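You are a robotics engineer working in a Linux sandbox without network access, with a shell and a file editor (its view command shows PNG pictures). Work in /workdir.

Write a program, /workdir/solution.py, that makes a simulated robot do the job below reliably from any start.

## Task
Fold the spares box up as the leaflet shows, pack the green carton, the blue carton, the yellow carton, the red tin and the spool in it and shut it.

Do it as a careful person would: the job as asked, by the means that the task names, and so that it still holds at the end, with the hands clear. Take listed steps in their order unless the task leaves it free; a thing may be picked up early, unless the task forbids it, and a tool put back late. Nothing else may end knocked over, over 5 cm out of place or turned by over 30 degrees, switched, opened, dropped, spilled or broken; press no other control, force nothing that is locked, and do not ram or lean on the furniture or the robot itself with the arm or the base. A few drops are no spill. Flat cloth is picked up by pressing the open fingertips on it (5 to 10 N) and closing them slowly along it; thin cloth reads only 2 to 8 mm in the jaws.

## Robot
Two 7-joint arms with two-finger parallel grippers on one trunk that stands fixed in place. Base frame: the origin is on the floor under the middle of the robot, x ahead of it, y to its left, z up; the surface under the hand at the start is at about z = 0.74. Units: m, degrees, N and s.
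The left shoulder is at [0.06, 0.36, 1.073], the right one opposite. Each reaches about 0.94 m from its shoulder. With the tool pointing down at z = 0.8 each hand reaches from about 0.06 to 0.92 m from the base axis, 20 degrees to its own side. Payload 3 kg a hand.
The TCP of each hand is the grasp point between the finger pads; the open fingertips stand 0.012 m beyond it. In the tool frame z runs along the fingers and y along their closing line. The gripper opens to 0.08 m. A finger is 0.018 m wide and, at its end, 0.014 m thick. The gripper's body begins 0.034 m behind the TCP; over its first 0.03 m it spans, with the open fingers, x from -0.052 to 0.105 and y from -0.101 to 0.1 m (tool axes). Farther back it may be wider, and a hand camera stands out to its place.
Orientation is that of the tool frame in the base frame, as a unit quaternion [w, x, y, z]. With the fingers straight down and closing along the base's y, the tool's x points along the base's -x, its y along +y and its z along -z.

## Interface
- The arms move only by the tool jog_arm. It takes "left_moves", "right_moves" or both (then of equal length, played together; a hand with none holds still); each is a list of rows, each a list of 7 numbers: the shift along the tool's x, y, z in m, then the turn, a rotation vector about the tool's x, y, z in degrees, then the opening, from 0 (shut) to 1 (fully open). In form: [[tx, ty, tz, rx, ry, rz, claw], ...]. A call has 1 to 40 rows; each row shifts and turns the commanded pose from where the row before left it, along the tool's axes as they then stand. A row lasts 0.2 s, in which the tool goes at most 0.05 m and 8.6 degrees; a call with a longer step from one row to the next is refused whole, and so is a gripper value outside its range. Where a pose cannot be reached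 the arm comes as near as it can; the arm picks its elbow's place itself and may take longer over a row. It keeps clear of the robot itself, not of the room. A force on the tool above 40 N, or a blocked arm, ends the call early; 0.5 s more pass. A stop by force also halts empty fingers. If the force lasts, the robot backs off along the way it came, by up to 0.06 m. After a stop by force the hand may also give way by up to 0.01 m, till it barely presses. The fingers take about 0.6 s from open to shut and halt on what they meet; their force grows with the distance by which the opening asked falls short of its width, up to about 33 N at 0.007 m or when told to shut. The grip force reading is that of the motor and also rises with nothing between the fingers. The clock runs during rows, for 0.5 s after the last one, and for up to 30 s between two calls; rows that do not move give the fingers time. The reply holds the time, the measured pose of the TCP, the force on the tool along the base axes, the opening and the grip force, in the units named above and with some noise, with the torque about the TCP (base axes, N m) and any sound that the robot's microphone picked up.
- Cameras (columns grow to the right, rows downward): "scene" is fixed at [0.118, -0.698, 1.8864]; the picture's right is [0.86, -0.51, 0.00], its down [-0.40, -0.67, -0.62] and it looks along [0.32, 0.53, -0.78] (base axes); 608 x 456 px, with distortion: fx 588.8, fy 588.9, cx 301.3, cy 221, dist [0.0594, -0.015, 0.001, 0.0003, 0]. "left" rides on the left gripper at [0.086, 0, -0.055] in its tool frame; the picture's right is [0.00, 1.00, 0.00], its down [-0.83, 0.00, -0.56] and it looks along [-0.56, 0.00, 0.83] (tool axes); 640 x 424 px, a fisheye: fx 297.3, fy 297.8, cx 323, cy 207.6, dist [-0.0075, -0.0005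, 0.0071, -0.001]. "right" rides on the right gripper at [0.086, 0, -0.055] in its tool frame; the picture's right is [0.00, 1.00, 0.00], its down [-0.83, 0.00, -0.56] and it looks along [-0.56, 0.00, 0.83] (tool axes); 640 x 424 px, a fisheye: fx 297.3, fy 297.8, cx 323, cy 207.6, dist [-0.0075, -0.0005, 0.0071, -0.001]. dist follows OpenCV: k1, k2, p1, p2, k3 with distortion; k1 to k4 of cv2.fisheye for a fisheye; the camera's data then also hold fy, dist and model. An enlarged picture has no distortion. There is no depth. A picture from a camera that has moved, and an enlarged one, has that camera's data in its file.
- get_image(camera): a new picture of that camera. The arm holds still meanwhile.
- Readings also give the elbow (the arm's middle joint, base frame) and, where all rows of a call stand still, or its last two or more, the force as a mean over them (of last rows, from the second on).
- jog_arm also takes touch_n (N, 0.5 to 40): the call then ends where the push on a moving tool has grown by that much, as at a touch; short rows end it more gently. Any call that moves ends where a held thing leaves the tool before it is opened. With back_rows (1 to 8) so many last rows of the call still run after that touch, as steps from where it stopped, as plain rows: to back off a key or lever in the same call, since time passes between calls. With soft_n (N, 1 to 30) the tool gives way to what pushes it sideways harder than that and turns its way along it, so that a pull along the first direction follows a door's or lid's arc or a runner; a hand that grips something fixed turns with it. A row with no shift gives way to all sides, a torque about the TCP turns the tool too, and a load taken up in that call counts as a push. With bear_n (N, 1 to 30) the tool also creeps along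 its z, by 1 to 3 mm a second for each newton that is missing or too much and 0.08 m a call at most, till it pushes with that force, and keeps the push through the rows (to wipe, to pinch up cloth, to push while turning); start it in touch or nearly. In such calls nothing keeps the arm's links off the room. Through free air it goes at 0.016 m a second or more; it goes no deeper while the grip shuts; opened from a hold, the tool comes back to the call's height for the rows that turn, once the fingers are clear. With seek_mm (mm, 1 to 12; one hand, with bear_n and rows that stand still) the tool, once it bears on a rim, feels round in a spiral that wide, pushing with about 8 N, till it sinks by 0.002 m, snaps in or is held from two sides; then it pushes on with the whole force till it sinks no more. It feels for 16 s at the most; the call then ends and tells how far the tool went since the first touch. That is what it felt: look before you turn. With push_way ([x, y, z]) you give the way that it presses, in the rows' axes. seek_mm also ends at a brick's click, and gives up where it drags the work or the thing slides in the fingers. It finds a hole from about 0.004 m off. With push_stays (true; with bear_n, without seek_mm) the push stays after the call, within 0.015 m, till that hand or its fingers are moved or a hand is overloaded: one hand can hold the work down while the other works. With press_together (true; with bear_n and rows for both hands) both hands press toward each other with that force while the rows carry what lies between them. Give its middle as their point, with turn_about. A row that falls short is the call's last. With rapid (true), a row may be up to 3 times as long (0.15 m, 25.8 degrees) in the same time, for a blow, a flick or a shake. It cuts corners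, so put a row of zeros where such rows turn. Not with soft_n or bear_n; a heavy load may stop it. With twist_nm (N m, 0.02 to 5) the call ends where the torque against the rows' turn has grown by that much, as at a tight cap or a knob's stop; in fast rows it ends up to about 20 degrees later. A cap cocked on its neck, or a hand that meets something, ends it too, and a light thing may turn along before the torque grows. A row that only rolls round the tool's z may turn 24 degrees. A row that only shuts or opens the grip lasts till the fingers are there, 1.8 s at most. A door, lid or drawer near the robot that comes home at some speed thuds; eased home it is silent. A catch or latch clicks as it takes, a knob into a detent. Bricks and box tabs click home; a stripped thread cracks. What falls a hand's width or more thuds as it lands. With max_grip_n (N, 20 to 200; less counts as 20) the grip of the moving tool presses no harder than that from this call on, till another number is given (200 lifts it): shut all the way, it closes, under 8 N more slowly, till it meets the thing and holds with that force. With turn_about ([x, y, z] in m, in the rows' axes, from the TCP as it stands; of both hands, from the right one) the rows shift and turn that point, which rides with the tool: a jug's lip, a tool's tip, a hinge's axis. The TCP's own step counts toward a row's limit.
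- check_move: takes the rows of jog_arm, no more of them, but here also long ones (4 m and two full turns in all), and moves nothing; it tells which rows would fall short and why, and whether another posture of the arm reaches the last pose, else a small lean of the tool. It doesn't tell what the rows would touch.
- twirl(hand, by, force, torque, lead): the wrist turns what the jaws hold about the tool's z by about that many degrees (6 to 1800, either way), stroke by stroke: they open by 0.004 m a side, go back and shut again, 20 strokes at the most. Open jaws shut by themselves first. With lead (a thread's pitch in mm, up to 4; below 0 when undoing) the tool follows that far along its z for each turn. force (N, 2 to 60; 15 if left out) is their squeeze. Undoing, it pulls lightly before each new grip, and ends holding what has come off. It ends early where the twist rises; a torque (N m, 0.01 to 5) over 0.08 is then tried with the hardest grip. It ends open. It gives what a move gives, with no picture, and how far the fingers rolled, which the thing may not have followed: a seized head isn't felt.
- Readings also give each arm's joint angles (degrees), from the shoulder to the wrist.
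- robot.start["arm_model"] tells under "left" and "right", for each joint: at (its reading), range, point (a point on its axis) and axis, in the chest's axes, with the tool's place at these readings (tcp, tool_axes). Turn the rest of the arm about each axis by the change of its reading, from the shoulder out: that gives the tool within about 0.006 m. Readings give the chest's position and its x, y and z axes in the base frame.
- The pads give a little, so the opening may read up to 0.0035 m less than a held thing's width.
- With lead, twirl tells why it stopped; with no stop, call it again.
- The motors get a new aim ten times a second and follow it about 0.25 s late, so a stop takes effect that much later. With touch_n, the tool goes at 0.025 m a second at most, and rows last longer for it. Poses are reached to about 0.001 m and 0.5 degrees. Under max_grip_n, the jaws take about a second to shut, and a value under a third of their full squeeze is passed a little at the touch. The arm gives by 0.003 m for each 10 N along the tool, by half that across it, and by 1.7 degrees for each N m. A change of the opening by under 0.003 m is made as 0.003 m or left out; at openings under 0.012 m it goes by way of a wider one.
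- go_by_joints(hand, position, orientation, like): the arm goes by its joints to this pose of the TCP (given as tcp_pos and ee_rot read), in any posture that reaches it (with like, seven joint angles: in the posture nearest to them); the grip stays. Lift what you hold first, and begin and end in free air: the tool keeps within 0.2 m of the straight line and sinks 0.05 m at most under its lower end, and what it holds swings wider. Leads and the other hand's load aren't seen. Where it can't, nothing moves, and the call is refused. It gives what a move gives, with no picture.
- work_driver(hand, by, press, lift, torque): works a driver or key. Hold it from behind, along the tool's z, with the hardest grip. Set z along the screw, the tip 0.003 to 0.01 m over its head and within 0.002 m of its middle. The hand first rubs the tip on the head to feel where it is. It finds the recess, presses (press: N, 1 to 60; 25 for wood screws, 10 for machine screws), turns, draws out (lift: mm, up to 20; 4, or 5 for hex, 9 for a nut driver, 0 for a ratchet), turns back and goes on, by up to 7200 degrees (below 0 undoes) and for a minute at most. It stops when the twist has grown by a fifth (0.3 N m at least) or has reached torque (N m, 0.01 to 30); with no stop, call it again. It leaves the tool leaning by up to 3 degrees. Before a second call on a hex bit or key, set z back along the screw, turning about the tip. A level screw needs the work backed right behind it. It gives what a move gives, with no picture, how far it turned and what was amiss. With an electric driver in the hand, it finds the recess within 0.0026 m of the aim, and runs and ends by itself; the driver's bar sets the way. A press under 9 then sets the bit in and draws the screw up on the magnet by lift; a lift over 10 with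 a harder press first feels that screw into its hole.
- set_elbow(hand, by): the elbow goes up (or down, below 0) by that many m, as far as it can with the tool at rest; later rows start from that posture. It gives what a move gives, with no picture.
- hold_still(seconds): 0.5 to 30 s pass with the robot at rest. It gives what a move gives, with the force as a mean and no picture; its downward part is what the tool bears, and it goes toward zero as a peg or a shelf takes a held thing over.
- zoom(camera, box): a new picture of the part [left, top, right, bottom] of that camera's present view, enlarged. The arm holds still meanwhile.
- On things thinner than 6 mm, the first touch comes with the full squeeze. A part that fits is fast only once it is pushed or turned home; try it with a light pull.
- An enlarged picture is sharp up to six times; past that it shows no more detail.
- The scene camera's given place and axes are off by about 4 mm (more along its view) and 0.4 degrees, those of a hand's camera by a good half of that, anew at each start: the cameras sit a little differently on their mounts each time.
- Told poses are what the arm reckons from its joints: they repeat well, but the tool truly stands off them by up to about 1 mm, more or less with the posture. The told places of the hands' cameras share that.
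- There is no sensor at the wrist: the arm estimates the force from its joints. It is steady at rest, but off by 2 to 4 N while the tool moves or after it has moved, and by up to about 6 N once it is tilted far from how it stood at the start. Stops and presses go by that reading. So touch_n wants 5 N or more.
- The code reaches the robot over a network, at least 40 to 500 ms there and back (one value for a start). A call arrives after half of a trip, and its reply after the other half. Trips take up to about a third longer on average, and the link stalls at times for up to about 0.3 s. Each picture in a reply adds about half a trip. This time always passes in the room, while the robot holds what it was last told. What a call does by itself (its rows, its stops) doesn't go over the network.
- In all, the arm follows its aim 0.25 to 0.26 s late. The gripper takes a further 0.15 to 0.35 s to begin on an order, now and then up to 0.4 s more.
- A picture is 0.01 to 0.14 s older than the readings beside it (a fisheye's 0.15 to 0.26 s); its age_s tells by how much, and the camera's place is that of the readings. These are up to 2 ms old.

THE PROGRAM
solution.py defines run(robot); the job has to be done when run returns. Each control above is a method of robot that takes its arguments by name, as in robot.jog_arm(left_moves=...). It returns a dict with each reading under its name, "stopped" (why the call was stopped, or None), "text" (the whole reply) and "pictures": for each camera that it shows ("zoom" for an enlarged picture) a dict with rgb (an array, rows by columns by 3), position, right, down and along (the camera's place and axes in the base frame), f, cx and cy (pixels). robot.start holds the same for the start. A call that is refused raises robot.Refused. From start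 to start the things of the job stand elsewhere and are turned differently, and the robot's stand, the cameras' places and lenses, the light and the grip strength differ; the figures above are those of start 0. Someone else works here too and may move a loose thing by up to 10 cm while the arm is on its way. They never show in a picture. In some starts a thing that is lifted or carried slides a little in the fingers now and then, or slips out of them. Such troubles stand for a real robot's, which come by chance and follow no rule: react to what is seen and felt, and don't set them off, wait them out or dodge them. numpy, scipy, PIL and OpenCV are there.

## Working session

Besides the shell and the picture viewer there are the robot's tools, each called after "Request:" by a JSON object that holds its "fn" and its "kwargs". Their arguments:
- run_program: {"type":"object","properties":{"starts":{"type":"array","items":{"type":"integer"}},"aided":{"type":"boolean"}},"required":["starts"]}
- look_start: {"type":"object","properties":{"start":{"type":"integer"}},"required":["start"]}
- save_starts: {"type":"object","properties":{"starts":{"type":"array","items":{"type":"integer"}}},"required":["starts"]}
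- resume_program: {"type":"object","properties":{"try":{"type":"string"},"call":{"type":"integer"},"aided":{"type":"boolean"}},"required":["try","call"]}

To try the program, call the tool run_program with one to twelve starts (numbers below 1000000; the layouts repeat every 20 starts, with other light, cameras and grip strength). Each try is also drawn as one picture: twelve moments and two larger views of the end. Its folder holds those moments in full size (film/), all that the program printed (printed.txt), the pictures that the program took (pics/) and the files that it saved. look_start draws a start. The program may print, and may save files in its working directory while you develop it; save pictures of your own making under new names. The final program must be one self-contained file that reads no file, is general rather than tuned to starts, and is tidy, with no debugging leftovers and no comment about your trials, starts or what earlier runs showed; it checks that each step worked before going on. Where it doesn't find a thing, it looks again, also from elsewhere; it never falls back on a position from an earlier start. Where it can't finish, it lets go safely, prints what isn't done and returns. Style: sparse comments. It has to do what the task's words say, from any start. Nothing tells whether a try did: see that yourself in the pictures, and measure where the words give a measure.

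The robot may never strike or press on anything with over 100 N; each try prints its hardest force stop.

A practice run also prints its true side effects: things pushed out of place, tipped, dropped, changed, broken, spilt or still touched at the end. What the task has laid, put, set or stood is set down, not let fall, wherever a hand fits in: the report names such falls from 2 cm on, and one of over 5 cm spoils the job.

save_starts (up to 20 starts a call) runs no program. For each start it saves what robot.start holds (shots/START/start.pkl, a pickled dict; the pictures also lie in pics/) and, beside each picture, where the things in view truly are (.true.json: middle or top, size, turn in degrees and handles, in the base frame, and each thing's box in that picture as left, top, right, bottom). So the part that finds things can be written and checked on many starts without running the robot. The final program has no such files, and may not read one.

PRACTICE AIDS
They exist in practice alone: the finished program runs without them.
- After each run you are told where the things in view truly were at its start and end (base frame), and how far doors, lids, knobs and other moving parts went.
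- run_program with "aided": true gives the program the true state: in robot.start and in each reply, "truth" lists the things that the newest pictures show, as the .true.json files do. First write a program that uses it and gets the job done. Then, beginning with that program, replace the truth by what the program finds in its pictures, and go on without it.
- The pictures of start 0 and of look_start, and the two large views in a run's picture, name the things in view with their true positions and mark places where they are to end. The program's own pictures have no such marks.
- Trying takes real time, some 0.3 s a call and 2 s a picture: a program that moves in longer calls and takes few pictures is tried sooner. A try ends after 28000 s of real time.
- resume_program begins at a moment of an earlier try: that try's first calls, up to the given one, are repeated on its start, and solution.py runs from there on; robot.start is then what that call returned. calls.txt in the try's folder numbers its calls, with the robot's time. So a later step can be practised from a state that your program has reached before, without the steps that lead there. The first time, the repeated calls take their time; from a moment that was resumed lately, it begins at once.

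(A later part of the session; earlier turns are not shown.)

Request:
{"fn": "run_program", "kwargs": {"starts": [146,148,149,150,151,153,157,158,159,160]}}

```text
start 146: the program ran to its end; ended at 1205 s after 730 calls; force stops 1, the hardest at 40 N; side effects: none; picture: runs/115_start146/film.png
truly, at the start (base frame, m): spares box middle [0.597, -0.031, 0.741], turned 148.0 degrees; green carton middle [0.631, 0.254, 0.757], turned -99.0 degrees; spares box inside top [0.597, -0.032, 0.743], turned 148.0 degrees; blue carton middle [0.552, 0.267, 0.757], turned -99.0 degrees; yellow carton middle [0.478, 0.28, 0.756], turned -99.0 degrees; red tin middle [0.62, -0.474, 0.755], turned 101.0 degrees; spool middle [0.718, -0.455, 0.756], turned 101.0 degrees; spares box right front ear middle [0.551, 0.108, 0.741], turned to -0.0 degrees (shut 90.0, open 0.0); grey spares tray middle [0.557, 0.267, 0.747], turned -99.0 degrees; spares box inner wall middle [0.672, 0.088, 0.741], turned to -0.0 degrees (shut 90.0, open 0.0); spares box left lid wing middle [0.59, -0.237, 0.741], turned to 0.0 degrees (shut 90.0, open 0.0); spares box wall top middle [0.659, 0.067, 0.741], turned to -0.0 degrees (shut 90.0, open 0.0); spares box front wall middle [0.645, 0.046, 0.741], turned to -0.0 degrees (shut 90.0, open 0.0); spares box lid middle [0.504, -0.18, 0.741], turned to -0.0 degrees (shut 90.0, open 0.0); spares box left back ear middle [0.646, -0.167, 0.741], turned to 0.0 degrees (shut 90.0, open 0.0); spares box right side middle [0.501, 0.029, 0.741], turned to 0.0 degrees (shut 90.0, open 0.0)
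truly, at the end (base frame, m): spares box inside top [0.627, -0.016, 0.743], turned 143.0 degrees; grey spares tray middle [0.557, 0.267, 0.747], turned -99.0 degrees; black spares tray middle [0.669, -0.464, 0.747], turned 101.0 degrees
truly, parts that move: spares box right front ear turns from 90 (shut) to 0 (open) degrees: -0 at the start, -29.3 to 157.6 on the way, 89.5 at the end; spares box inner wall turns from 90 (shut) to 0 (open) degrees: -0 at the start, -0 to 108.2 on the way, 91.9 at the end; spares box left lid wing turns from 90 (shut) to 0 (open) degrees: 0 at the start, 0 to 168.1 on the way, 89.1 at the end; spares box wall top turns from 90 (shut) to 0 (open) degrees: -0 at the start, -0.3 to 98.5 on the way, 87.2 at the end; spares box front wall turns from 90 (shut) to 0 (open) degrees: -0 at the start, -0.1 to 91 on the way, 89.3 at the end; spares box lid turns from 90 (shut) to 0 (open) degrees: -0 at the start, -0 to 95.3 on the way, 95.3 at the end; spares box left back ear turns from 90 (shut) to 0 (open) degrees: 0 at the start, -27.1 to 157.9 on the way, 89.5 at the end; spares box right side turns from 90 (shut) to 0 (open) degrees: 0 at the start, 0 to 147 on the way, 89.6 at the end
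pack: the green carton was missed

start 148: the program ran to its end; ended at 1425 s after 718 calls; force stops 0; side effects: none; picture: runs/115_start148/film.png
truly, at the start (base frame, m): spares box middle [0.547, 0.023, 0.741], turned -160.0 degrees; green carton middle [0.585, 0.343, 0.757], turned -111.0 degrees; spares box inside top [0.547, 0.021, 0.743], turned -160.0 degrees; blue carton middle [0.51, 0.372, 0.757], turned -111.0 degrees; yellow carton middle [0.44, 0.4, 0.756], turned -111.0 degrees; red tin middle [0.521, -0.39, 0.755], turned 104.0 degrees; spool middle [0.618, -0.365, 0.756], turned 104.0 degrees; spares box lid middle [0.606, -0.143, 0.741], turned to -0.0 degrees (shut 90.0, open 0.0); spares box lid flap middle [0.633, -0.22, 0.741], turned to 0.0 degrees (shut 90.0, open 0.0); spares box left lid wing middle [0.704, -0.111, 0.741], turned to 0.0 degrees (shut 90.0, open 0.0); spares box back wall middle [0.577, -0.063, 0.741], turned to -0.0 degrees (shut 90.0, open 0.0); spares box right lid wing middle [0.51, -0.18, 0.741], turned to 0.0 degrees (shut 90.0, open 0.0); spares box left back ear middle [0.683, -0.024, 0.741], turned to 0.0 degrees (shut 90.0, open 0.0); spares box leaflet middle [0.863, -0.033, 0.873], turned -87.0 degrees; spares box right back ear middle [0.471, -0.1, 0.741], turned to 0.0 degrees (shut 90.0, open 0.0); black spares tray middle [0.569, -0.377, 0.747], turned 104.0 degrees
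truly, at the end (base frame, m): spares box inside top [0.564, 0.063, 0.743], turned 152.0 degrees; grey spares tray middle [0.515, 0.37, 0.747], turned -111.0 degrees; black spares tray middle [0.569, -0.377, 0.747], turned 104.0 degrees; spares box right side middle [0.484, 0.107, 0.763], turned to 89.6 degrees (shut 90.0, open 0.0); spares box wall top middle [0.596, 0.123, 0.785], turned to 87.7 degrees (shut 90.0, open 0.0); spares box front wall middle [0.598, 0.125, 0.763], turned to 89.3 degrees (shut 90.0, open 0.0); spares box inner wall middle [0.594, 0.119, 0.764], turned to 91.4 degrees (shut 90.0, open 0.0); spares box lid flap middle [0.592, 0.115, 0.761], turned to 84.1 degrees (shut 90.0, open 0.0); green cloth middle [0.742, -0.612, 0.759], its own corners [[0.84, -0.693, 0.741], [0.751, -0.553, 0.744], [0.785, -0.521, 0.758], [0.61, -0.714, 0.741]], 31% lying open
truly, parts that move: spares box lid turns from 90 (shut) to 0 (open) degrees: -0 at the start, -0.1 to 95.4 on the way, 95.4 at the end; spares box lid flap turns from 90 (shut) to 0 (open) degrees: 0 at the start, 0 to 112.8 on the way, 84.1 at the end; spares box left lid wing turns from 90 (shut) to 0 (open) degrees: 0 at the start, 0 to 165.9 on the way, 88.9 at the end; spares box back wall turns from 90 (shut) to 0 (open) degrees: -0 at the start, -0.3 to 90.6 on the way, 87.2 at the end; spares box right lid wing turns from 90 (shut) to 0 (open) degrees: 0 at the start, 0 to 166.5 on the way, 89.6 at the end; spares box left back ear turns from 90 (shut) to 0 (open) degrees: 0 at the start, -26.6 to 157.3 on the way, 89.4 at the end; spares box right back ear turns from 90 (shut) to 0 (open) degrees: 0 at the start, -34.3 to 158.3 on the way, 89.4 at the end; spares box inner wall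 turns from 90 (shut) to 0 (open) degrees: -0 at the start, -0 to 109 on the way, 91.4 at the end

start 149: the program ran to its end; ended at 1341 s after 705 calls; force stops 0; side effects: none; picture: runs/115_start149/film.png
truly, at the start (base frame, m): spares box middle [0.661, 0.05, 0.741], turned 179.0 degrees; green carton middle [0.774, 0.349, 0.757], turned -175.0 degrees; spares box inside top [0.661, 0.049, 0.743], turned 179.0 degrees; blue carton middle [0.768, 0.429, 0.757], turned -175.0 degrees; yellow carton middle [0.761, 0.503, 0.756], turned -175.0 degrees; red tin middle [0.688, -0.319, 0.755], turned -89.0 degrees; spool middle [0.588, -0.321, 0.756], turned -89.0 degrees; spares box lid flap middle [0.657, -0.207, 0.741], turned to 0.0 degrees (shut 90.0, open 0.0); spares box lid middle [0.658, -0.126, 0.741], turned to -0.0 degrees (shut 90.0, open 0.0); spares box left lid wing middle [0.761, -0.13, 0.741], turned to 0.0 degrees (shut 90.0, open 0.0); spares box right lid wing middle [0.555, -0.127, 0.741], turned to 0.0 degrees (shut 90.0, open 0.0); spares box back wall middle [0.66, -0.04, 0.741], turned to -0.0 degrees (shut 90.0, open 0.0); black spares tray middle [0.638, -0.32, 0.747], turned -89.0 degrees; spares box left back ear middle [0.773, -0.041, 0.741], turned to 0.0 degrees (shut 90.0, open 0.0); spares box right front ear middle [0.55, 0.145, 0.741], turned to -0.0 degrees (shut 90.0, open 0.0); spares box right back ear middle [0.547, -0.038, 0.741], turned to 0.0 degrees (shut 90.0, open 0.0)
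truly, at the end (base frame, m): spares box inside top [0.65, 0.062, 0.743], turned 148.0 degrees; black spares tray middle [0.638, -0.32, 0.747], turned -89.0 degrees; spares box right side middle [0.573, 0.111, 0.763], turned to 89.6 degrees (shut 90.0, open 0.0); grey spares tray middle [0.768, 0.424, 0.747], turned -175.0 degrees; spares box right lid wing middle [0.575, 0.105, 0.765], turned to 90.4 degrees (shut 90.0, open 0.0)
truly, parts that move: spares box lid flap turns from 90 (shut) to 0 (open) degrees: 0 at the start, 0 to 110.3 on the way, 84.1 at the end; spares box lid turns from 90 (shut) to 0 (open) degrees: -0 at the start, -0 to 95.4 on the way, 95.4 at the end; spares box left lid wing turns from 90 (shut) to 0 (open) degrees: 0 at the start, 0 to 164.4 on the way, 88.1 at the end; spares box right lid wing turns from 90 (shut) to 0 (open) degrees: 0 at the start, 0 to 168.7 on the way, 90.4 at the end; spares box back wall turns from 90 (shut) to 0 (open) degrees: -0 at the start, -0.4 to 90.6 on the way, 87.2 at the end; spares box left back ear turns from 90 (shut) to 0 (open) degrees: 0 at the start, -25.4 to 160.5 on the way, 89.4 at the end; spares box right front ear turns from 90 (shut) to 0 (open) degrees: -0 at the start, -29.1 to 156.1 on the way, 89.5 at the end; spares box right back ear turns from 90 (shut) to 0 (open) degrees: 0 at the start, -29 to 156.8 on the way, 89.4 at the end

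start 150: the program ran to its end; ended at 1240 s after 727 calls; force stops 1, the hardest at 40 N; side effects: none; picture: runs/115_start150/film.png
truly, at the start (base frame, m): spares box middle [0.493, 0.06, 0.741], turned -176.0 degrees; green carton middle [0.513, 0.329, 0.757], turned 101.0 degrees; spares box inside top [0.493, 0.058, 0.743], turned -176.0 degrees; blue carton middle [0.592, 0.344, 0.757], turned 101.0 degrees; yellow carton middle [0.665, 0.359, 0.756], turned 101.0 degrees; red tin middle [0.542, -0.342, 0.755], turned -91.0 degrees; spool middle [0.442, -0.341, 0.756], turned -91.0 degrees; spares box inner wall middle [0.482, 0.2, 0.741], turned to -0.0 degrees (shut 90.0, open 0.0); spares box wall top middle [0.484, 0.175, 0.741], turned to -0.0 degrees (shut 90.0, open 0.0); spares box front wall middle [0.486, 0.151, 0.741], turned to -0.0 degrees (shut 90.0, open 0.0); grey spares tray middle [0.587, 0.343, 0.747], turned 101.0 degrees; spares box left lid wing middle [0.609, -0.111, 0.741], turned to 0.0 degrees (shut 90.0, open 0.0); spares box left front ear middle [0.599, 0.161, 0.741], turned to -0.0 degrees (shut 90.0, open 0.0); spares box right front ear middle [0.373, 0.144, 0.741], turned to -0.0 degrees (shut 90.0, open 0.0); spares box left back ear middle [0.612, -0.021, 0.741], turned to 0.0 degrees (shut 90.0, open 0.0); spares box lid middle [0.506, -0.116, 0.741], turned to -0.0 degrees (shut 90.0, open 0.0)
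truly, at the end (base frame, m): spares box inside top [0.581, 0.088, 0.743], turned 148.0 degrees; black spares tray middle [0.492, -0.342, 0.747], turned -91.0 degrees; grey spares tray middle [0.587, 0.343, 0.747], turned 101.0 degrees; spares box right side middle [0.504, 0.138, 0.763], turned to 89.6 degrees (shut 90.0, open 0.0); spares box wall top middle [0.617, 0.146, 0.785], turned to 88.1 degrees (shut 90.0, open 0.0); spares box front wall middle [0.619, 0.148, 0.763], turned to 89.3 degrees (shut 90.0, open 0.0); spares box inner wall middle [0.615, 0.142, 0.764], turned to 90.9 degrees (shut 90.0, open 0.0); spares box lid flap middle [0.612, 0.138, 0.761], turned to 84.1 degrees (shut 90.0, open 0.0); green cloth middle [0.742, -0.612, 0.759], its own corners [[0.84, -0.693, 0.741], [0.751, -0.553, 0.744], [0.785, -0.521, 0.758], [0.61, -0.714, 0.741]], 31% lying open; spares box lid middle [0.578, 0.083, 0.782], turned to 95.4 degrees (shut 90.0, open 0.0)
truly, parts that move: spares box inner wall turns from 90 (shut) to 0 (open) degrees: -0 at the start, -0 to 108.4 on the way, 90.9 at the end; spares box wall top turns from 90 (shut) to 0 (open) degrees: -0 at the start, -0.3 to 98 on the way, 88.1 at the end; spares box front wall turns from 90 (shut) to 0 (open) degrees: -0 at the start, -0.1 to 91 on the way, 89.3 at the end; spares box left lid wing turns from 90 (shut) to 0 (open) degrees: 0 at the start, 0 to 167.3 on the way, 89.3 at the end; spares box left front ear turns from 90 (shut) to 0 (open) degrees: -0 at the start, -27.9 to 155.8 on the way, 89.5 at the end; spares box right front ear turns from 90 (shut) to 0 (open) degrees: -0 at the start, -31.5 to 159.5 on the way, 89.5 at the end; spares box left back ear turns from 90 (shut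) to 0 (open) degrees: 0 at the start, -27.9 to 157.1 on the way, 89.4 at the end; spares box lid turns from 90 (shut) to 0 (open) degrees: -0 at the start, -0.1 to 95.4 on the way, 95.4 at the end

start 151: the program ran to its end; ended at 1289 s after 739 calls; force stops 2, the hardest at 40 N; side effects: none; picture: runs/115_start151/film.png
truly, at the start (base frame, m): spares box middle [0.587, 0.018, 0.741], turned -175.0 degrees; green carton middle [0.71, 0.314, 0.757], turned -164.0 degrees; spares box inside top [0.587, 0.017, 0.743], turned -175.0 degrees; blue carton middle [0.688, 0.391, 0.757], turned -164.0 degrees; yellow carton middle [0.667, 0.463, 0.756], turned -164.0 degrees; red tin middle [0.663, -0.366, 0.755], turned 84.0 degrees; spool middle [0.762, -0.376, 0.756], turned 84.0 degrees; spares box right lid wing middle [0.499, -0.169, 0.741], turned to 0.0 degrees (shut 90.0, open 0.0); spares box lid middle [0.602, -0.157, 0.741], turned to -0.0 degrees (shut 90.0, open 0.0); spares box lid flap middle [0.609, -0.238, 0.741], turned to 0.0 degrees (shut 90.0, open 0.0); spares box right back ear middle [0.482, -0.081, 0.741], turned to 0.0 degrees (shut 90.0, open 0.0); spares box back wall middle [0.595, -0.072, 0.741], turned to -0.0 degrees (shut 90.0, open 0.0); spares box left lid wing middle [0.705, -0.151, 0.741], turned to 0.0 degrees (shut 90.0, open 0.0); spares box right side middle [0.474, 0.009, 0.741], turned to 0.0 degrees (shut 90.0, open 0.0); spares box left back ear middle [0.707, -0.062, 0.741], turned to 0.0 degrees (shut 90.0, open 0.0); black spares tray middle [0.712, -0.371, 0.747], turned 84.0 degrees
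truly, at the end (base frame, m): spares box inside top [0.612, 0.055, 0.743], turned 149.0 degrees; grey spares tray middle [0.689, 0.386, 0.747], turned -164.0 degrees; black spares tray middle [0.712, -0.371, 0.747], turned 84.0 degrees; spares box right side middle [0.535, 0.104, 0.763], turned to 89.6 degrees (shut 90.0, open 0.0); spares box wall top middle [0.648, 0.113, 0.785], turned to 87.0 degrees (shut 90.0, open 0.0)
truly, parts that move: spares box right lid wing turns from 90 (shut) to 0 (open) degrees: 0 at the start, 0 to 165.8 on the way, 88.4 at the end; spares box lid turns from 90 (shut) to 0 (open) degrees: -0 at the start, -0.1 to 95.3 on the way, 95.3 at the end; spares box lid flap turns from 90 (shut) to 0 (open) degrees: 0 at the start, 0 to 108.7 on the way, 84.2 at the end; spares box right back ear turns from 90 (shut) to 0 (open) degrees: 0 at the start, -27.3 to 157.9 on the way, 89.5 at the end; spares box back wall turns from 90 (shut) to 0 (open) degrees: -0 at the start, -0.3 to 90.6 on the way, 87.2 at the end; spares box left lid wing turns from 90 (shut) to 0 (open) degrees: 0 at the start, 0 to 166.4 on the way, 88.2 at the end; spares box right side turns from 90 (shut) to 0 (open) degrees: 0 at the start, 0 to 145.9 on the way, 89.6 at the end; spares box left back ear turns from 90 (shut) to 0 (open) degrees: 0 at the start, -24.1 to 157.9 on the way, 89.5 at the end

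start 153: the program ran to its end; ended at 1332 s after 716 calls; force stops 0; side effects: none; picture: runs/115_start153/film.png
truly, at the start (base frame, m): spares box middle [0.438, 0.039, 0.741], turned 173.0 degrees; green carton middle [0.6, 0.333, 0.757], turned -159.0 degrees; spares box inside top [0.438, 0.038, 0.743], turned 173.0 degrees; blue carton middle [0.572, 0.408, 0.757], turned -159.0 degrees; yellow carton middle [0.545, 0.478, 0.756], turned -159.0 degrees; red tin middle [0.608, -0.343, 0.755], turned -89.0 degrees; spool middle [0.508, -0.345, 0.756], turned -89.0 degrees; spares box left lid wing middle [0.519, -0.151, 0.741], turned to 0.0 degrees (shut 90.0, open 0.0); spares box left back ear middle [0.539, -0.064, 0.741], turned to 0.0 degrees (shut 90.0, open 0.0); spares box leaflet middle [0.814, -0.005, 0.873], turned -78.0 degrees; grey spares tray middle [0.574, 0.403, 0.747], turned -159.0 degrees; spares box left side middle [0.551, 0.025, 0.741], turned to 0.0 degrees (shut 90.0, open 0.0); black spares tray middle [0.558, -0.344, 0.747], turned -89.0 degrees; spares box lid middle [0.417, -0.135, 0.741], turned to -0.0 degrees (shut 90.0, open 0.0); spares box back wall middle [0.427, -0.051, 0.741], turned to -0.0 degrees (shut 90.0, open 0.0); spares box lid flap middle [0.407, -0.216, 0.741], turned to 0.0 degrees (shut 90.0, open 0.0)
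truly, at the end (base frame, m): spares box inside top [0.535, 0.072, 0.743], turned 154.0 degrees; grey spares tray middle [0.574, 0.403, 0.747], turned -159.0 degrees; black spares tray middle [0.558, -0.344, 0.747], turned -89.0 degrees; spares box wall top middle [0.565, 0.133, 0.784], turned to 90.8 degrees (shut 90.0, open 0.0); spares box right side middle [0.454, 0.114, 0.763], turned to 89.6 degrees (shut 90.0, open 0.0); green cloth middle [0.693, -0.612, 0.759], its own corners [[0.791, -0.692, 0.741], [0.701, -0.553, 0.744], [0.735, -0.521, 0.758], [0.561, -0.714, 0.741]], 31% lying open; spares box front wall middle [0.566, 0.136, 0.763], turned to 89.3 degrees (shut 90.0, open 0.0); spares box inner wall middle [0.563, 0.13, 0.763], turned to 88.3 degrees (shut 90.0, open 0.0); spares box lid flap middle [0.561, 0.126, 0.761], turned to 84.3 degrees (shut 90.0, open 0.0); spares box lid middle [0.533, 0.068, 0.781], turned to 95.2 degrees (shut 90.0, open 0.0)
truly, parts that move: spares box left lid wing turns from 90 (shut) to 0 (open) degrees: 0 at the start, 0 to 165.2 on the way, 89 at the end; spares box left back ear turns from 90 (shut) to 0 (open) degrees: 0 at the start, -23.1 to 155.6 on the way, 89.4 at the end; spares box left side turns from 90 (shut) to 0 (open) degrees: 0 at the start, 0 to 144.4 on the way, 89.6 at the end; spares box lid turns from 90 (shut) to 0 (open) degrees: -0 at the start, -0.6 to 95.2 on the way, 95.2 at the end; spares box back wall turns from 90 (shut) to 0 (open) degrees: -0 at the start, -0.3 to 90.6 on the way, 87.5 at the end; spares box lid flap turns from 90 (shut) to 0 (open) degrees: 0 at the start, 0 to 105.3 on the way, 84.3 at the end; spares box inner wall turns from 90 (shut) to 0 (open) degrees: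 -0 at the start, -0 to 108.6 on the way, 88.3 at the end; spares box wall top turns from 90 (shut) to 0 (open) degrees: -0 at the start, -0.3 to 98.6 on the way, 90.8 at the end

start 157: the program ran to its end; ended at 1184 s after 700 calls; force stops 0; side effects: none; picture: runs/115_start157/film.png
truly, at the start (base frame, m): spares box middle [0.598, 0.043, 0.741], turned -152.0 degrees; green carton middle [0.48, 0.426, 0.757], turned 83.0 degrees; spares box inside top [0.599, 0.042, 0.743], turned -152.0 degrees; blue carton middle [0.559, 0.416, 0.757], turned 83.0 degrees; yellow carton middle [0.634, 0.406, 0.756], turned 83.0 degrees; red tin middle [0.521, -0.347, 0.755], turned -3.0 degrees; spool middle [0.516, -0.447, 0.756], turned -3.0 degrees; spares box right lid wing middle [0.591, -0.163, 0.741], turned to 0.0 degrees (shut 90.0, open 0.0); spares box inner wall middle [0.532, 0.167, 0.741], turned to -0.0 degrees (shut 90.0, open 0.0); spares box right back ear middle [0.54, -0.089, 0.741], turned to 0.0 degrees (shut 90.0, open 0.0); spares box lid middle [0.681, -0.113, 0.741], turned to -0.0 degrees (shut 90.0, open 0.0); spares box wall top middle [0.544, 0.145, 0.741], turned to -0.0 degrees (shut 90.0, open 0.0); spares box lid flap middle [0.718, -0.184, 0.741], turned to 0.0 degrees (shut 90.0, open 0.0); spares box front wall middle [0.555, 0.123, 0.741], turned to -0.0 degrees (shut 90.0, open 0.0); spares box back wall middle [0.64, -0.037, 0.741], turned to -0.0 degrees (shut 90.0, open 0.0); grey spares tray middle [0.555, 0.416, 0.747], turned 83.0 degrees
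truly, at the end (base frame, m): spares box inside top [0.607, 0.061, 0.743], turned 149.0 degrees; black spares tray middle [0.519, -0.397, 0.747], turned -3.0 degrees; grey spares tray middle [0.554, 0.416, 0.747], turned 83.0 degrees; spares box right side middle [0.53, 0.11, 0.763], turned to 89.7 degrees (shut 90.0, open 0.0); spares box wall top middle [0.642, 0.119, 0.785], turned to 88.0 degrees (shut 90.0, open 0.0); spares box front wall middle [0.644, 0.122, 0.763], turned to 89.3 degrees (shut 90.0, open 0.0)
truly, parts that move: spares box right lid wing turns from 90 (shut) to 0 (open) degrees: 0 at the start, 0 to 163.9 on the way, 87.7 at the end; spares box inner wall turns from 90 (shut) to 0 (open) degrees: -0 at the start, -0 to 108.8 on the way, 91.1 at the end; spares box right back ear turns from 90 (shut) to 0 (open) degrees: 0 at the start, -24.3 to 158.4 on the way, 89.4 at the end; spares box lid turns from 90 (shut) to 0 (open) degrees: -0 at the start, -0.1 to 95.7 on the way, 95.7 at the end; spares box wall top turns from 90 (shut) to 0 (open) degrees: -0 at the start, -0.3 to 98 on the way, 88 at the end; spares box lid flap turns from 90 (shut) to 0 (open) degrees: 0 at the start, 0 to 109.9 on the way, 83.8 at the end; spares box front wall turns from 90 (shut) to 0 (open) degrees: -0 at the start, -0.1 to 91 on the way, 89.3 at the end; spares box back wall turns from 90 (shut) to 0 (open) degrees: -0 at the start, -0.4 to 90.6 on the way, 87.2 at the end

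start 158: the program ran to its end; ended at 1353 s after 703 calls; force stops 0; side effects: none; picture: runs/115_start158/film.png
truly, at the start (base frame, m): spares box middle [0.594, 0.059, 0.741], turned 152.0 degrees; green carton middle [0.54, 0.381, 0.757], turned 174.0 degrees; spares box inside top [0.594, 0.057, 0.743], turned 152.0 degrees; blue carton middle [0.548, 0.46, 0.757], turned 174.0 degrees; yellow carton middle [0.555, 0.535, 0.756], turned 174.0 degrees; red tin middle [0.629, -0.329, 0.755], turned -108.0 degrees; spool middle [0.534, -0.298, 0.756], turned -108.0 degrees; spares box lid middle [0.511, -0.097, 0.741], turned to -0.0 degrees (shut 90.0, open 0.0); spares box back wall middle [0.552, -0.021, 0.741], turned to -0.0 degrees (shut 90.0, open 0.0); spares box lid flap middle [0.473, -0.168, 0.741], turned to 0.0 degrees (shut 90.0, open 0.0); spares box left lid wing middle [0.601, -0.147, 0.741], turned to 0.0 degrees (shut 90.0, open 0.0); grey spares tray middle [0.547, 0.455, 0.747], turned 174.0 degrees; spares box right lid wing middle [0.419, -0.05, 0.741], turned to 0.0 degrees (shut 90.0, open 0.0); spares box left back ear middle [0.651, -0.074, 0.741], turned to 0.0 degrees (shut 90.0, open 0.0); spares box right back ear middle [0.452, 0.033, 0.741], turned to 0.0 degrees (shut 90.0, open 0.0); spares box left side middle [0.694, 0.006, 0.741], turned to 0.0 degrees (shut 90.0, open 0.0)
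truly, at the end (base frame, m): spares box inside top [0.616, 0.101, 0.743], turned 151.0 degrees; grey spares tray middle [0.547, 0.455, 0.747], turned 174.0 degrees; black spares tray middle [0.581, -0.314, 0.747], turned -108.0 degrees; spares box right side middle [0.536, 0.147, 0.763], turned to 89.7 degrees (shut 90.0, open 0.0); spares box wall top middle [0.648, 0.161, 0.785], turned to 90.1 degrees (shut 90.0, open 0.0); spares box front wall middle [0.65, 0.164, 0.763], turned to 89.3 degrees (shut 90.0, open 0.0); spares box inner wall middle [0.646, 0.157, 0.763], turned to 88.9 degrees (shut 90.0, open 0.0); spares box lid flap middle [0.644, 0.153, 0.761], turned to 84.0 degrees (shut 90.0, open 0.0); spares box lid middle [0.613, 0.096, 0.781], turned to 95.5 degrees (shut 90.0, open 0.0)
truly, parts that move: spares box lid turns from 90 (shut) to 0 (open) degrees: -0 at the start, -0.1 to 95.5 on the way, 95.5 at the end; spares box back wall turns from 90 (shut) to 0 (open) degrees: -0 at the start, -0.2 to 90.6 on the way, 87.2 at the end; spares box lid flap turns from 90 (shut) to 0 (open) degrees: 0 at the start, 0 to 105.2 on the way, 84 at the end; spares box left lid wing turns from 90 (shut) to 0 (open) degrees: 0 at the start, 0 to 164.3 on the way, 88.3 at the end; spares box right lid wing turns from 90 (shut) to 0 (open) degrees: 0 at the start, 0 to 166.1 on the way, 89.5 at the end; spares box left back ear turns from 90 (shut) to 0 (open) degrees: 0 at the start, -23.5 to 156.9 on the way, 89.4 at the end; spares box right back ear turns from 90 (shut) to 0 (open) degrees: 0 at the start, -37.1 to 158.3 on the way, 89.4 at the end; spares box left side turns from 90 (shut) to 0 (open) degrees: 0 at the start, 0 to 144.6 on the way, 89.7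 at the end

start 159: the program ran to its end; ended at 1262 s after 706 calls; force stops 2, the hardest at 40 N; side effects: none; picture: runs/115_start159/film.png
truly, at the start (base frame, m): spares box middle [0.566, -0.016, 0.741], turned 155.0 degrees; green carton middle [0.506, 0.415, 0.757], turned 39.0 degrees; spares box inside top [0.565, -0.018, 0.743], turned 155.0 degrees; blue carton middle [0.557, 0.353, 0.757], turned 39.0 degrees; yellow carton middle [0.604, 0.294, 0.756], turned 39.0 degrees; red tin middle [0.456, -0.37, 0.755], turned -11.0 degrees; spool middle [0.437, -0.468, 0.756], turned -11.0 degrees; grey spares tray middle [0.553, 0.356, 0.747], turned 39.0 degrees; spares box right front ear middle [0.503, 0.116, 0.741], turned to -0.0 degrees (shut 90.0, open 0.0); spares box lid flap middle [0.455, -0.249, 0.741], turned to 0.0 degrees (shut 90.0, open 0.0); spares box lid middle [0.49, -0.176, 0.741], turned to -0.0 degrees (shut 90.0, open 0.0); spares box inner wall middle [0.626, 0.11, 0.741], turned to -0.0 degrees (shut 90.0, open 0.0); spares box left lid wing middle [0.582, -0.222, 0.741], turned to 0.0 degrees (shut 90.0, open 0.0); spares box wall top middle [0.615, 0.088, 0.741], turned to -0.0 degrees (shut 90.0, open 0.0); spares box back wall middle [0.527, -0.098, 0.741], turned to -0.0 degrees (shut 90.0, open 0.0); spares box right lid wing middle [0.396, -0.134, 0.741], turned to 0.0 degrees (shut 90.0, open 0.0)
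truly, at the end (base frame, m): spares box inside top [0.566, 0.059, 0.743], turned 148.0 degrees; black spares tray middle [0.446, -0.419, 0.747], turned -11.0 degrees; grey spares tray middle [0.553, 0.356, 0.747], turned 39.0 degrees; spares box right side middle [0.489, 0.109, 0.763], turned to 89.7 degrees (shut 90.0, open 0.0); spares box wall top middle [0.602, 0.116, 0.785], turned to 90.4 degrees (shut 90.0, open 0.0); spares box front wall middle [0.604, 0.119, 0.763], turned to 89.3 degrees (shut 90.0, open 0.0); spares box inner wall middle [0.6, 0.113, 0.763], turned to 88.7 degrees (shut 90.0, open 0.0); spares box lid flap middle [0.598, 0.109, 0.761], turned to 84.0 degrees (shut 90.0, open 0.0)
truly, parts that move: spares box right front ear turns from 90 (shut) to 0 (open) degrees: -0 at the start, -30.5 to 158.6 on the way, 89.5 at the end; spares box lid flap turns from 90 (shut) to 0 (open) degrees: 0 at the start, 0 to 107.6 on the way, 84 at the end; spares box lid turns from 90 (shut) to 0 (open) degrees: -0 at the start, -0.1 to 95.5 on the way, 95.5 at the end; spares box inner wall turns from 90 (shut) to 0 (open) degrees: -0 at the start, -0 to 108.6 on the way, 88.7 at the end; spares box left lid wing turns from 90 (shut) to 0 (open) degrees: 0 at the start, 0 to 166.5 on the way, 88.4 at the end; spares box wall top turns from 90 (shut) to 0 (open) degrees: -0 at the start, -0.2 to 98.1 on the way, 90.4 at the end; spares box back wall turns from 90 (shut) to 0 (open) degrees: -0 at the start, -0.2 to 90.6 on the way, 87.2 at the end; spares box right lid wing turns from 90 (shut) to 0 (open) degrees: 0 at the start, 0 to 168.2 on the way, 89.7 at the end

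start 160: the program ran to its end; ended at 1135 s after 707 calls; force stops 1, the hardest at 40 N; side effects: none; picture: runs/115_start160/film.png
truly, at the start (base frame, m): spares box middle [0.517, 0.03, 0.741], turned 162.0 degrees; green carton middle [0.551, 0.456, 0.757], turned 53.0 degrees; spares box inside top [0.517, 0.028, 0.743], turned 162.0 degrees; blue carton middle [0.615, 0.408, 0.757], turned 53.0 degrees; yellow carton middle [0.675, 0.363, 0.756], turned 53.0 degrees; red tin middle [0.447, -0.359, 0.755], turned 88.0 degrees; spool middle [0.547, -0.363, 0.756], turned 88.0 degrees; spares box left lid wing middle [0.559, -0.173, 0.741], turned to 0.0 degrees (shut 90.0, open 0.0); spares box left back ear middle [0.597, -0.091, 0.741], turned to 0.0 degrees (shut 90.0, open 0.0); spares box lid middle [0.462, -0.138, 0.741], turned to -0.0 degrees (shut 90.0, open 0.0); spares box lid flap middle [0.437, -0.215, 0.741], turned to 0.0 degrees (shut 90.0, open 0.0); black spares tray middle [0.497, -0.361, 0.747], turned 88.0 degrees; spares box back wall middle [0.489, -0.057, 0.741], turned to -0.0 degrees (shut 90.0, open 0.0); grey spares tray middle [0.611, 0.411, 0.747], turned 53.0 degrees; spares box right front ear middle [0.439, 0.153, 0.741], turned to -0.0 degrees (shut 90.0, open 0.0); spares box left side middle [0.625, -0.006, 0.741], turned to 0.0 degrees (shut 90.0, open 0.0)
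truly, at the end (base frame, m): spares box inside top [0.559, 0.069, 0.743], turned 151.0 degrees; black spares tray middle [0.497, -0.361, 0.747], turned 88.0 degrees; grey spares tray middle [0.611, 0.411, 0.747], turned 53.0 degrees; spares box right side middle [0.479, 0.115, 0.763], turned to 89.7 degrees (shut 90.0, open 0.0); spares box wall top middle [0.591, 0.128, 0.784], turned to 90.7 degrees (shut 90.0, open 0.0); spares box front wall middle [0.593, 0.131, 0.763], turned to 89.3 degrees (shut 90.0, open 0.0); spares box inner wall middle [0.589, 0.125, 0.763], turned to 88.4 degrees (shut 90.0, open 0.0); spares box lid flap middle [0.587, 0.121, 0.761], turned to 84.0 degrees (shut 90.0, open 0.0); green cloth middle [0.742, -0.612, 0.759], its own corners [[0.84, -0.693, 0.741], [0.751, -0.553, 0.744], [0.785, -0.521, 0.758], [0.61, -0.714, 0.741]], 31% lying open; spares box lid middle [0.556, 0.064, 0.781], turned to 95.5 degrees (shut 90.0, open 0.0)
truly, parts that move: spares box left lid wing turns from 90 (shut) to 0 (open) degrees: 0 at the start, 0 to 167.9 on the way, 89.4 at the end; spares box left back ear turns from 90 (shut) to 0 (open) degrees: 0 at the start, -27.8 to 155 on the way, 89.4 at the end; spares box lid turns from 90 (shut) to 0 (open) degrees: -0 at the start, -0.1 to 95.5 on the way, 95.5 at the end; spares box lid flap turns from 90 (shut) to 0 (open) degrees: 0 at the start, 0 to 104.4 on the way, 84 at the end; spares box back wall turns from 90 (shut) to 0 (open) degrees: -0 at the start, -0.2 to 90.6 on the way, 87.2 at the end; spares box right front ear turns from 90 (shut) to 0 (open) degrees: -0 at the start, -24.8 to 159.8 on the way, 89.5 at the end; spares box left side turns from 90 (shut) to 0 (open) degrees: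 0 at the start, 0 to 146.1 on the way, 89.7 at the end; spares box right lid wing turns from 90 (shut) to 0 (open) degrees: 0 at the start, 0 to 166.5 on the way, 88.9 at the end
```

```bash
cd /workdir; cat tmp/chk.py; python3 tmp/chk.py 115_; for d in runs/115_*; do echo "$d: $(cat $d/printed.txt 2>/dev/null | tr '\n' '|')"; done; cmp solution.py old/final_v4.py && echo same
```

```text
import sys,glob,os,cv2,numpy as np
ims=[]
for d in sorted(glob.glob(f'/workdir/runs/{sys.argv[1]}*')):
    P=sorted((int(os.path.basename(p).split('_')[0]),p) for p in glob.glob(d+'/pics/*.png'))
    pairs=[(a,b) for a,b in zip(P,P[1:]) if b[0]-a[0]==1]
    row=[]
    for pair in pairs[-2:]:
        im=cv2.imread(pair[0][1])[20:330,150:490]
        row.append(cv2.resize(im,None,fx=0.9,fy=0.9,interpolation=cv2.INTER_AREA))
    im=np.hstack(row); cv2.putText(im,d.split('start')[1],(4,18),0,0.6,(0,0,255),2); ims.append(im)
while len(ims)%3: ims.append(ims[0]*0)
cv2.imwrite('/workdir/tmp/chk.png',np.vstack([np.hstack(ims[i:i+3]) for i in range(0,len(ims),3)]))
runs/115_start146: pack: the green carton was missed|
runs/115_start148: 
runs/115_start149: 
runs/115_start150: 
runs/115_start151: 
runs/115_start153: 
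runs/115_start157: 
runs/115_start158: 
runs/115_start159: 
runs/115_start160: 
same
```

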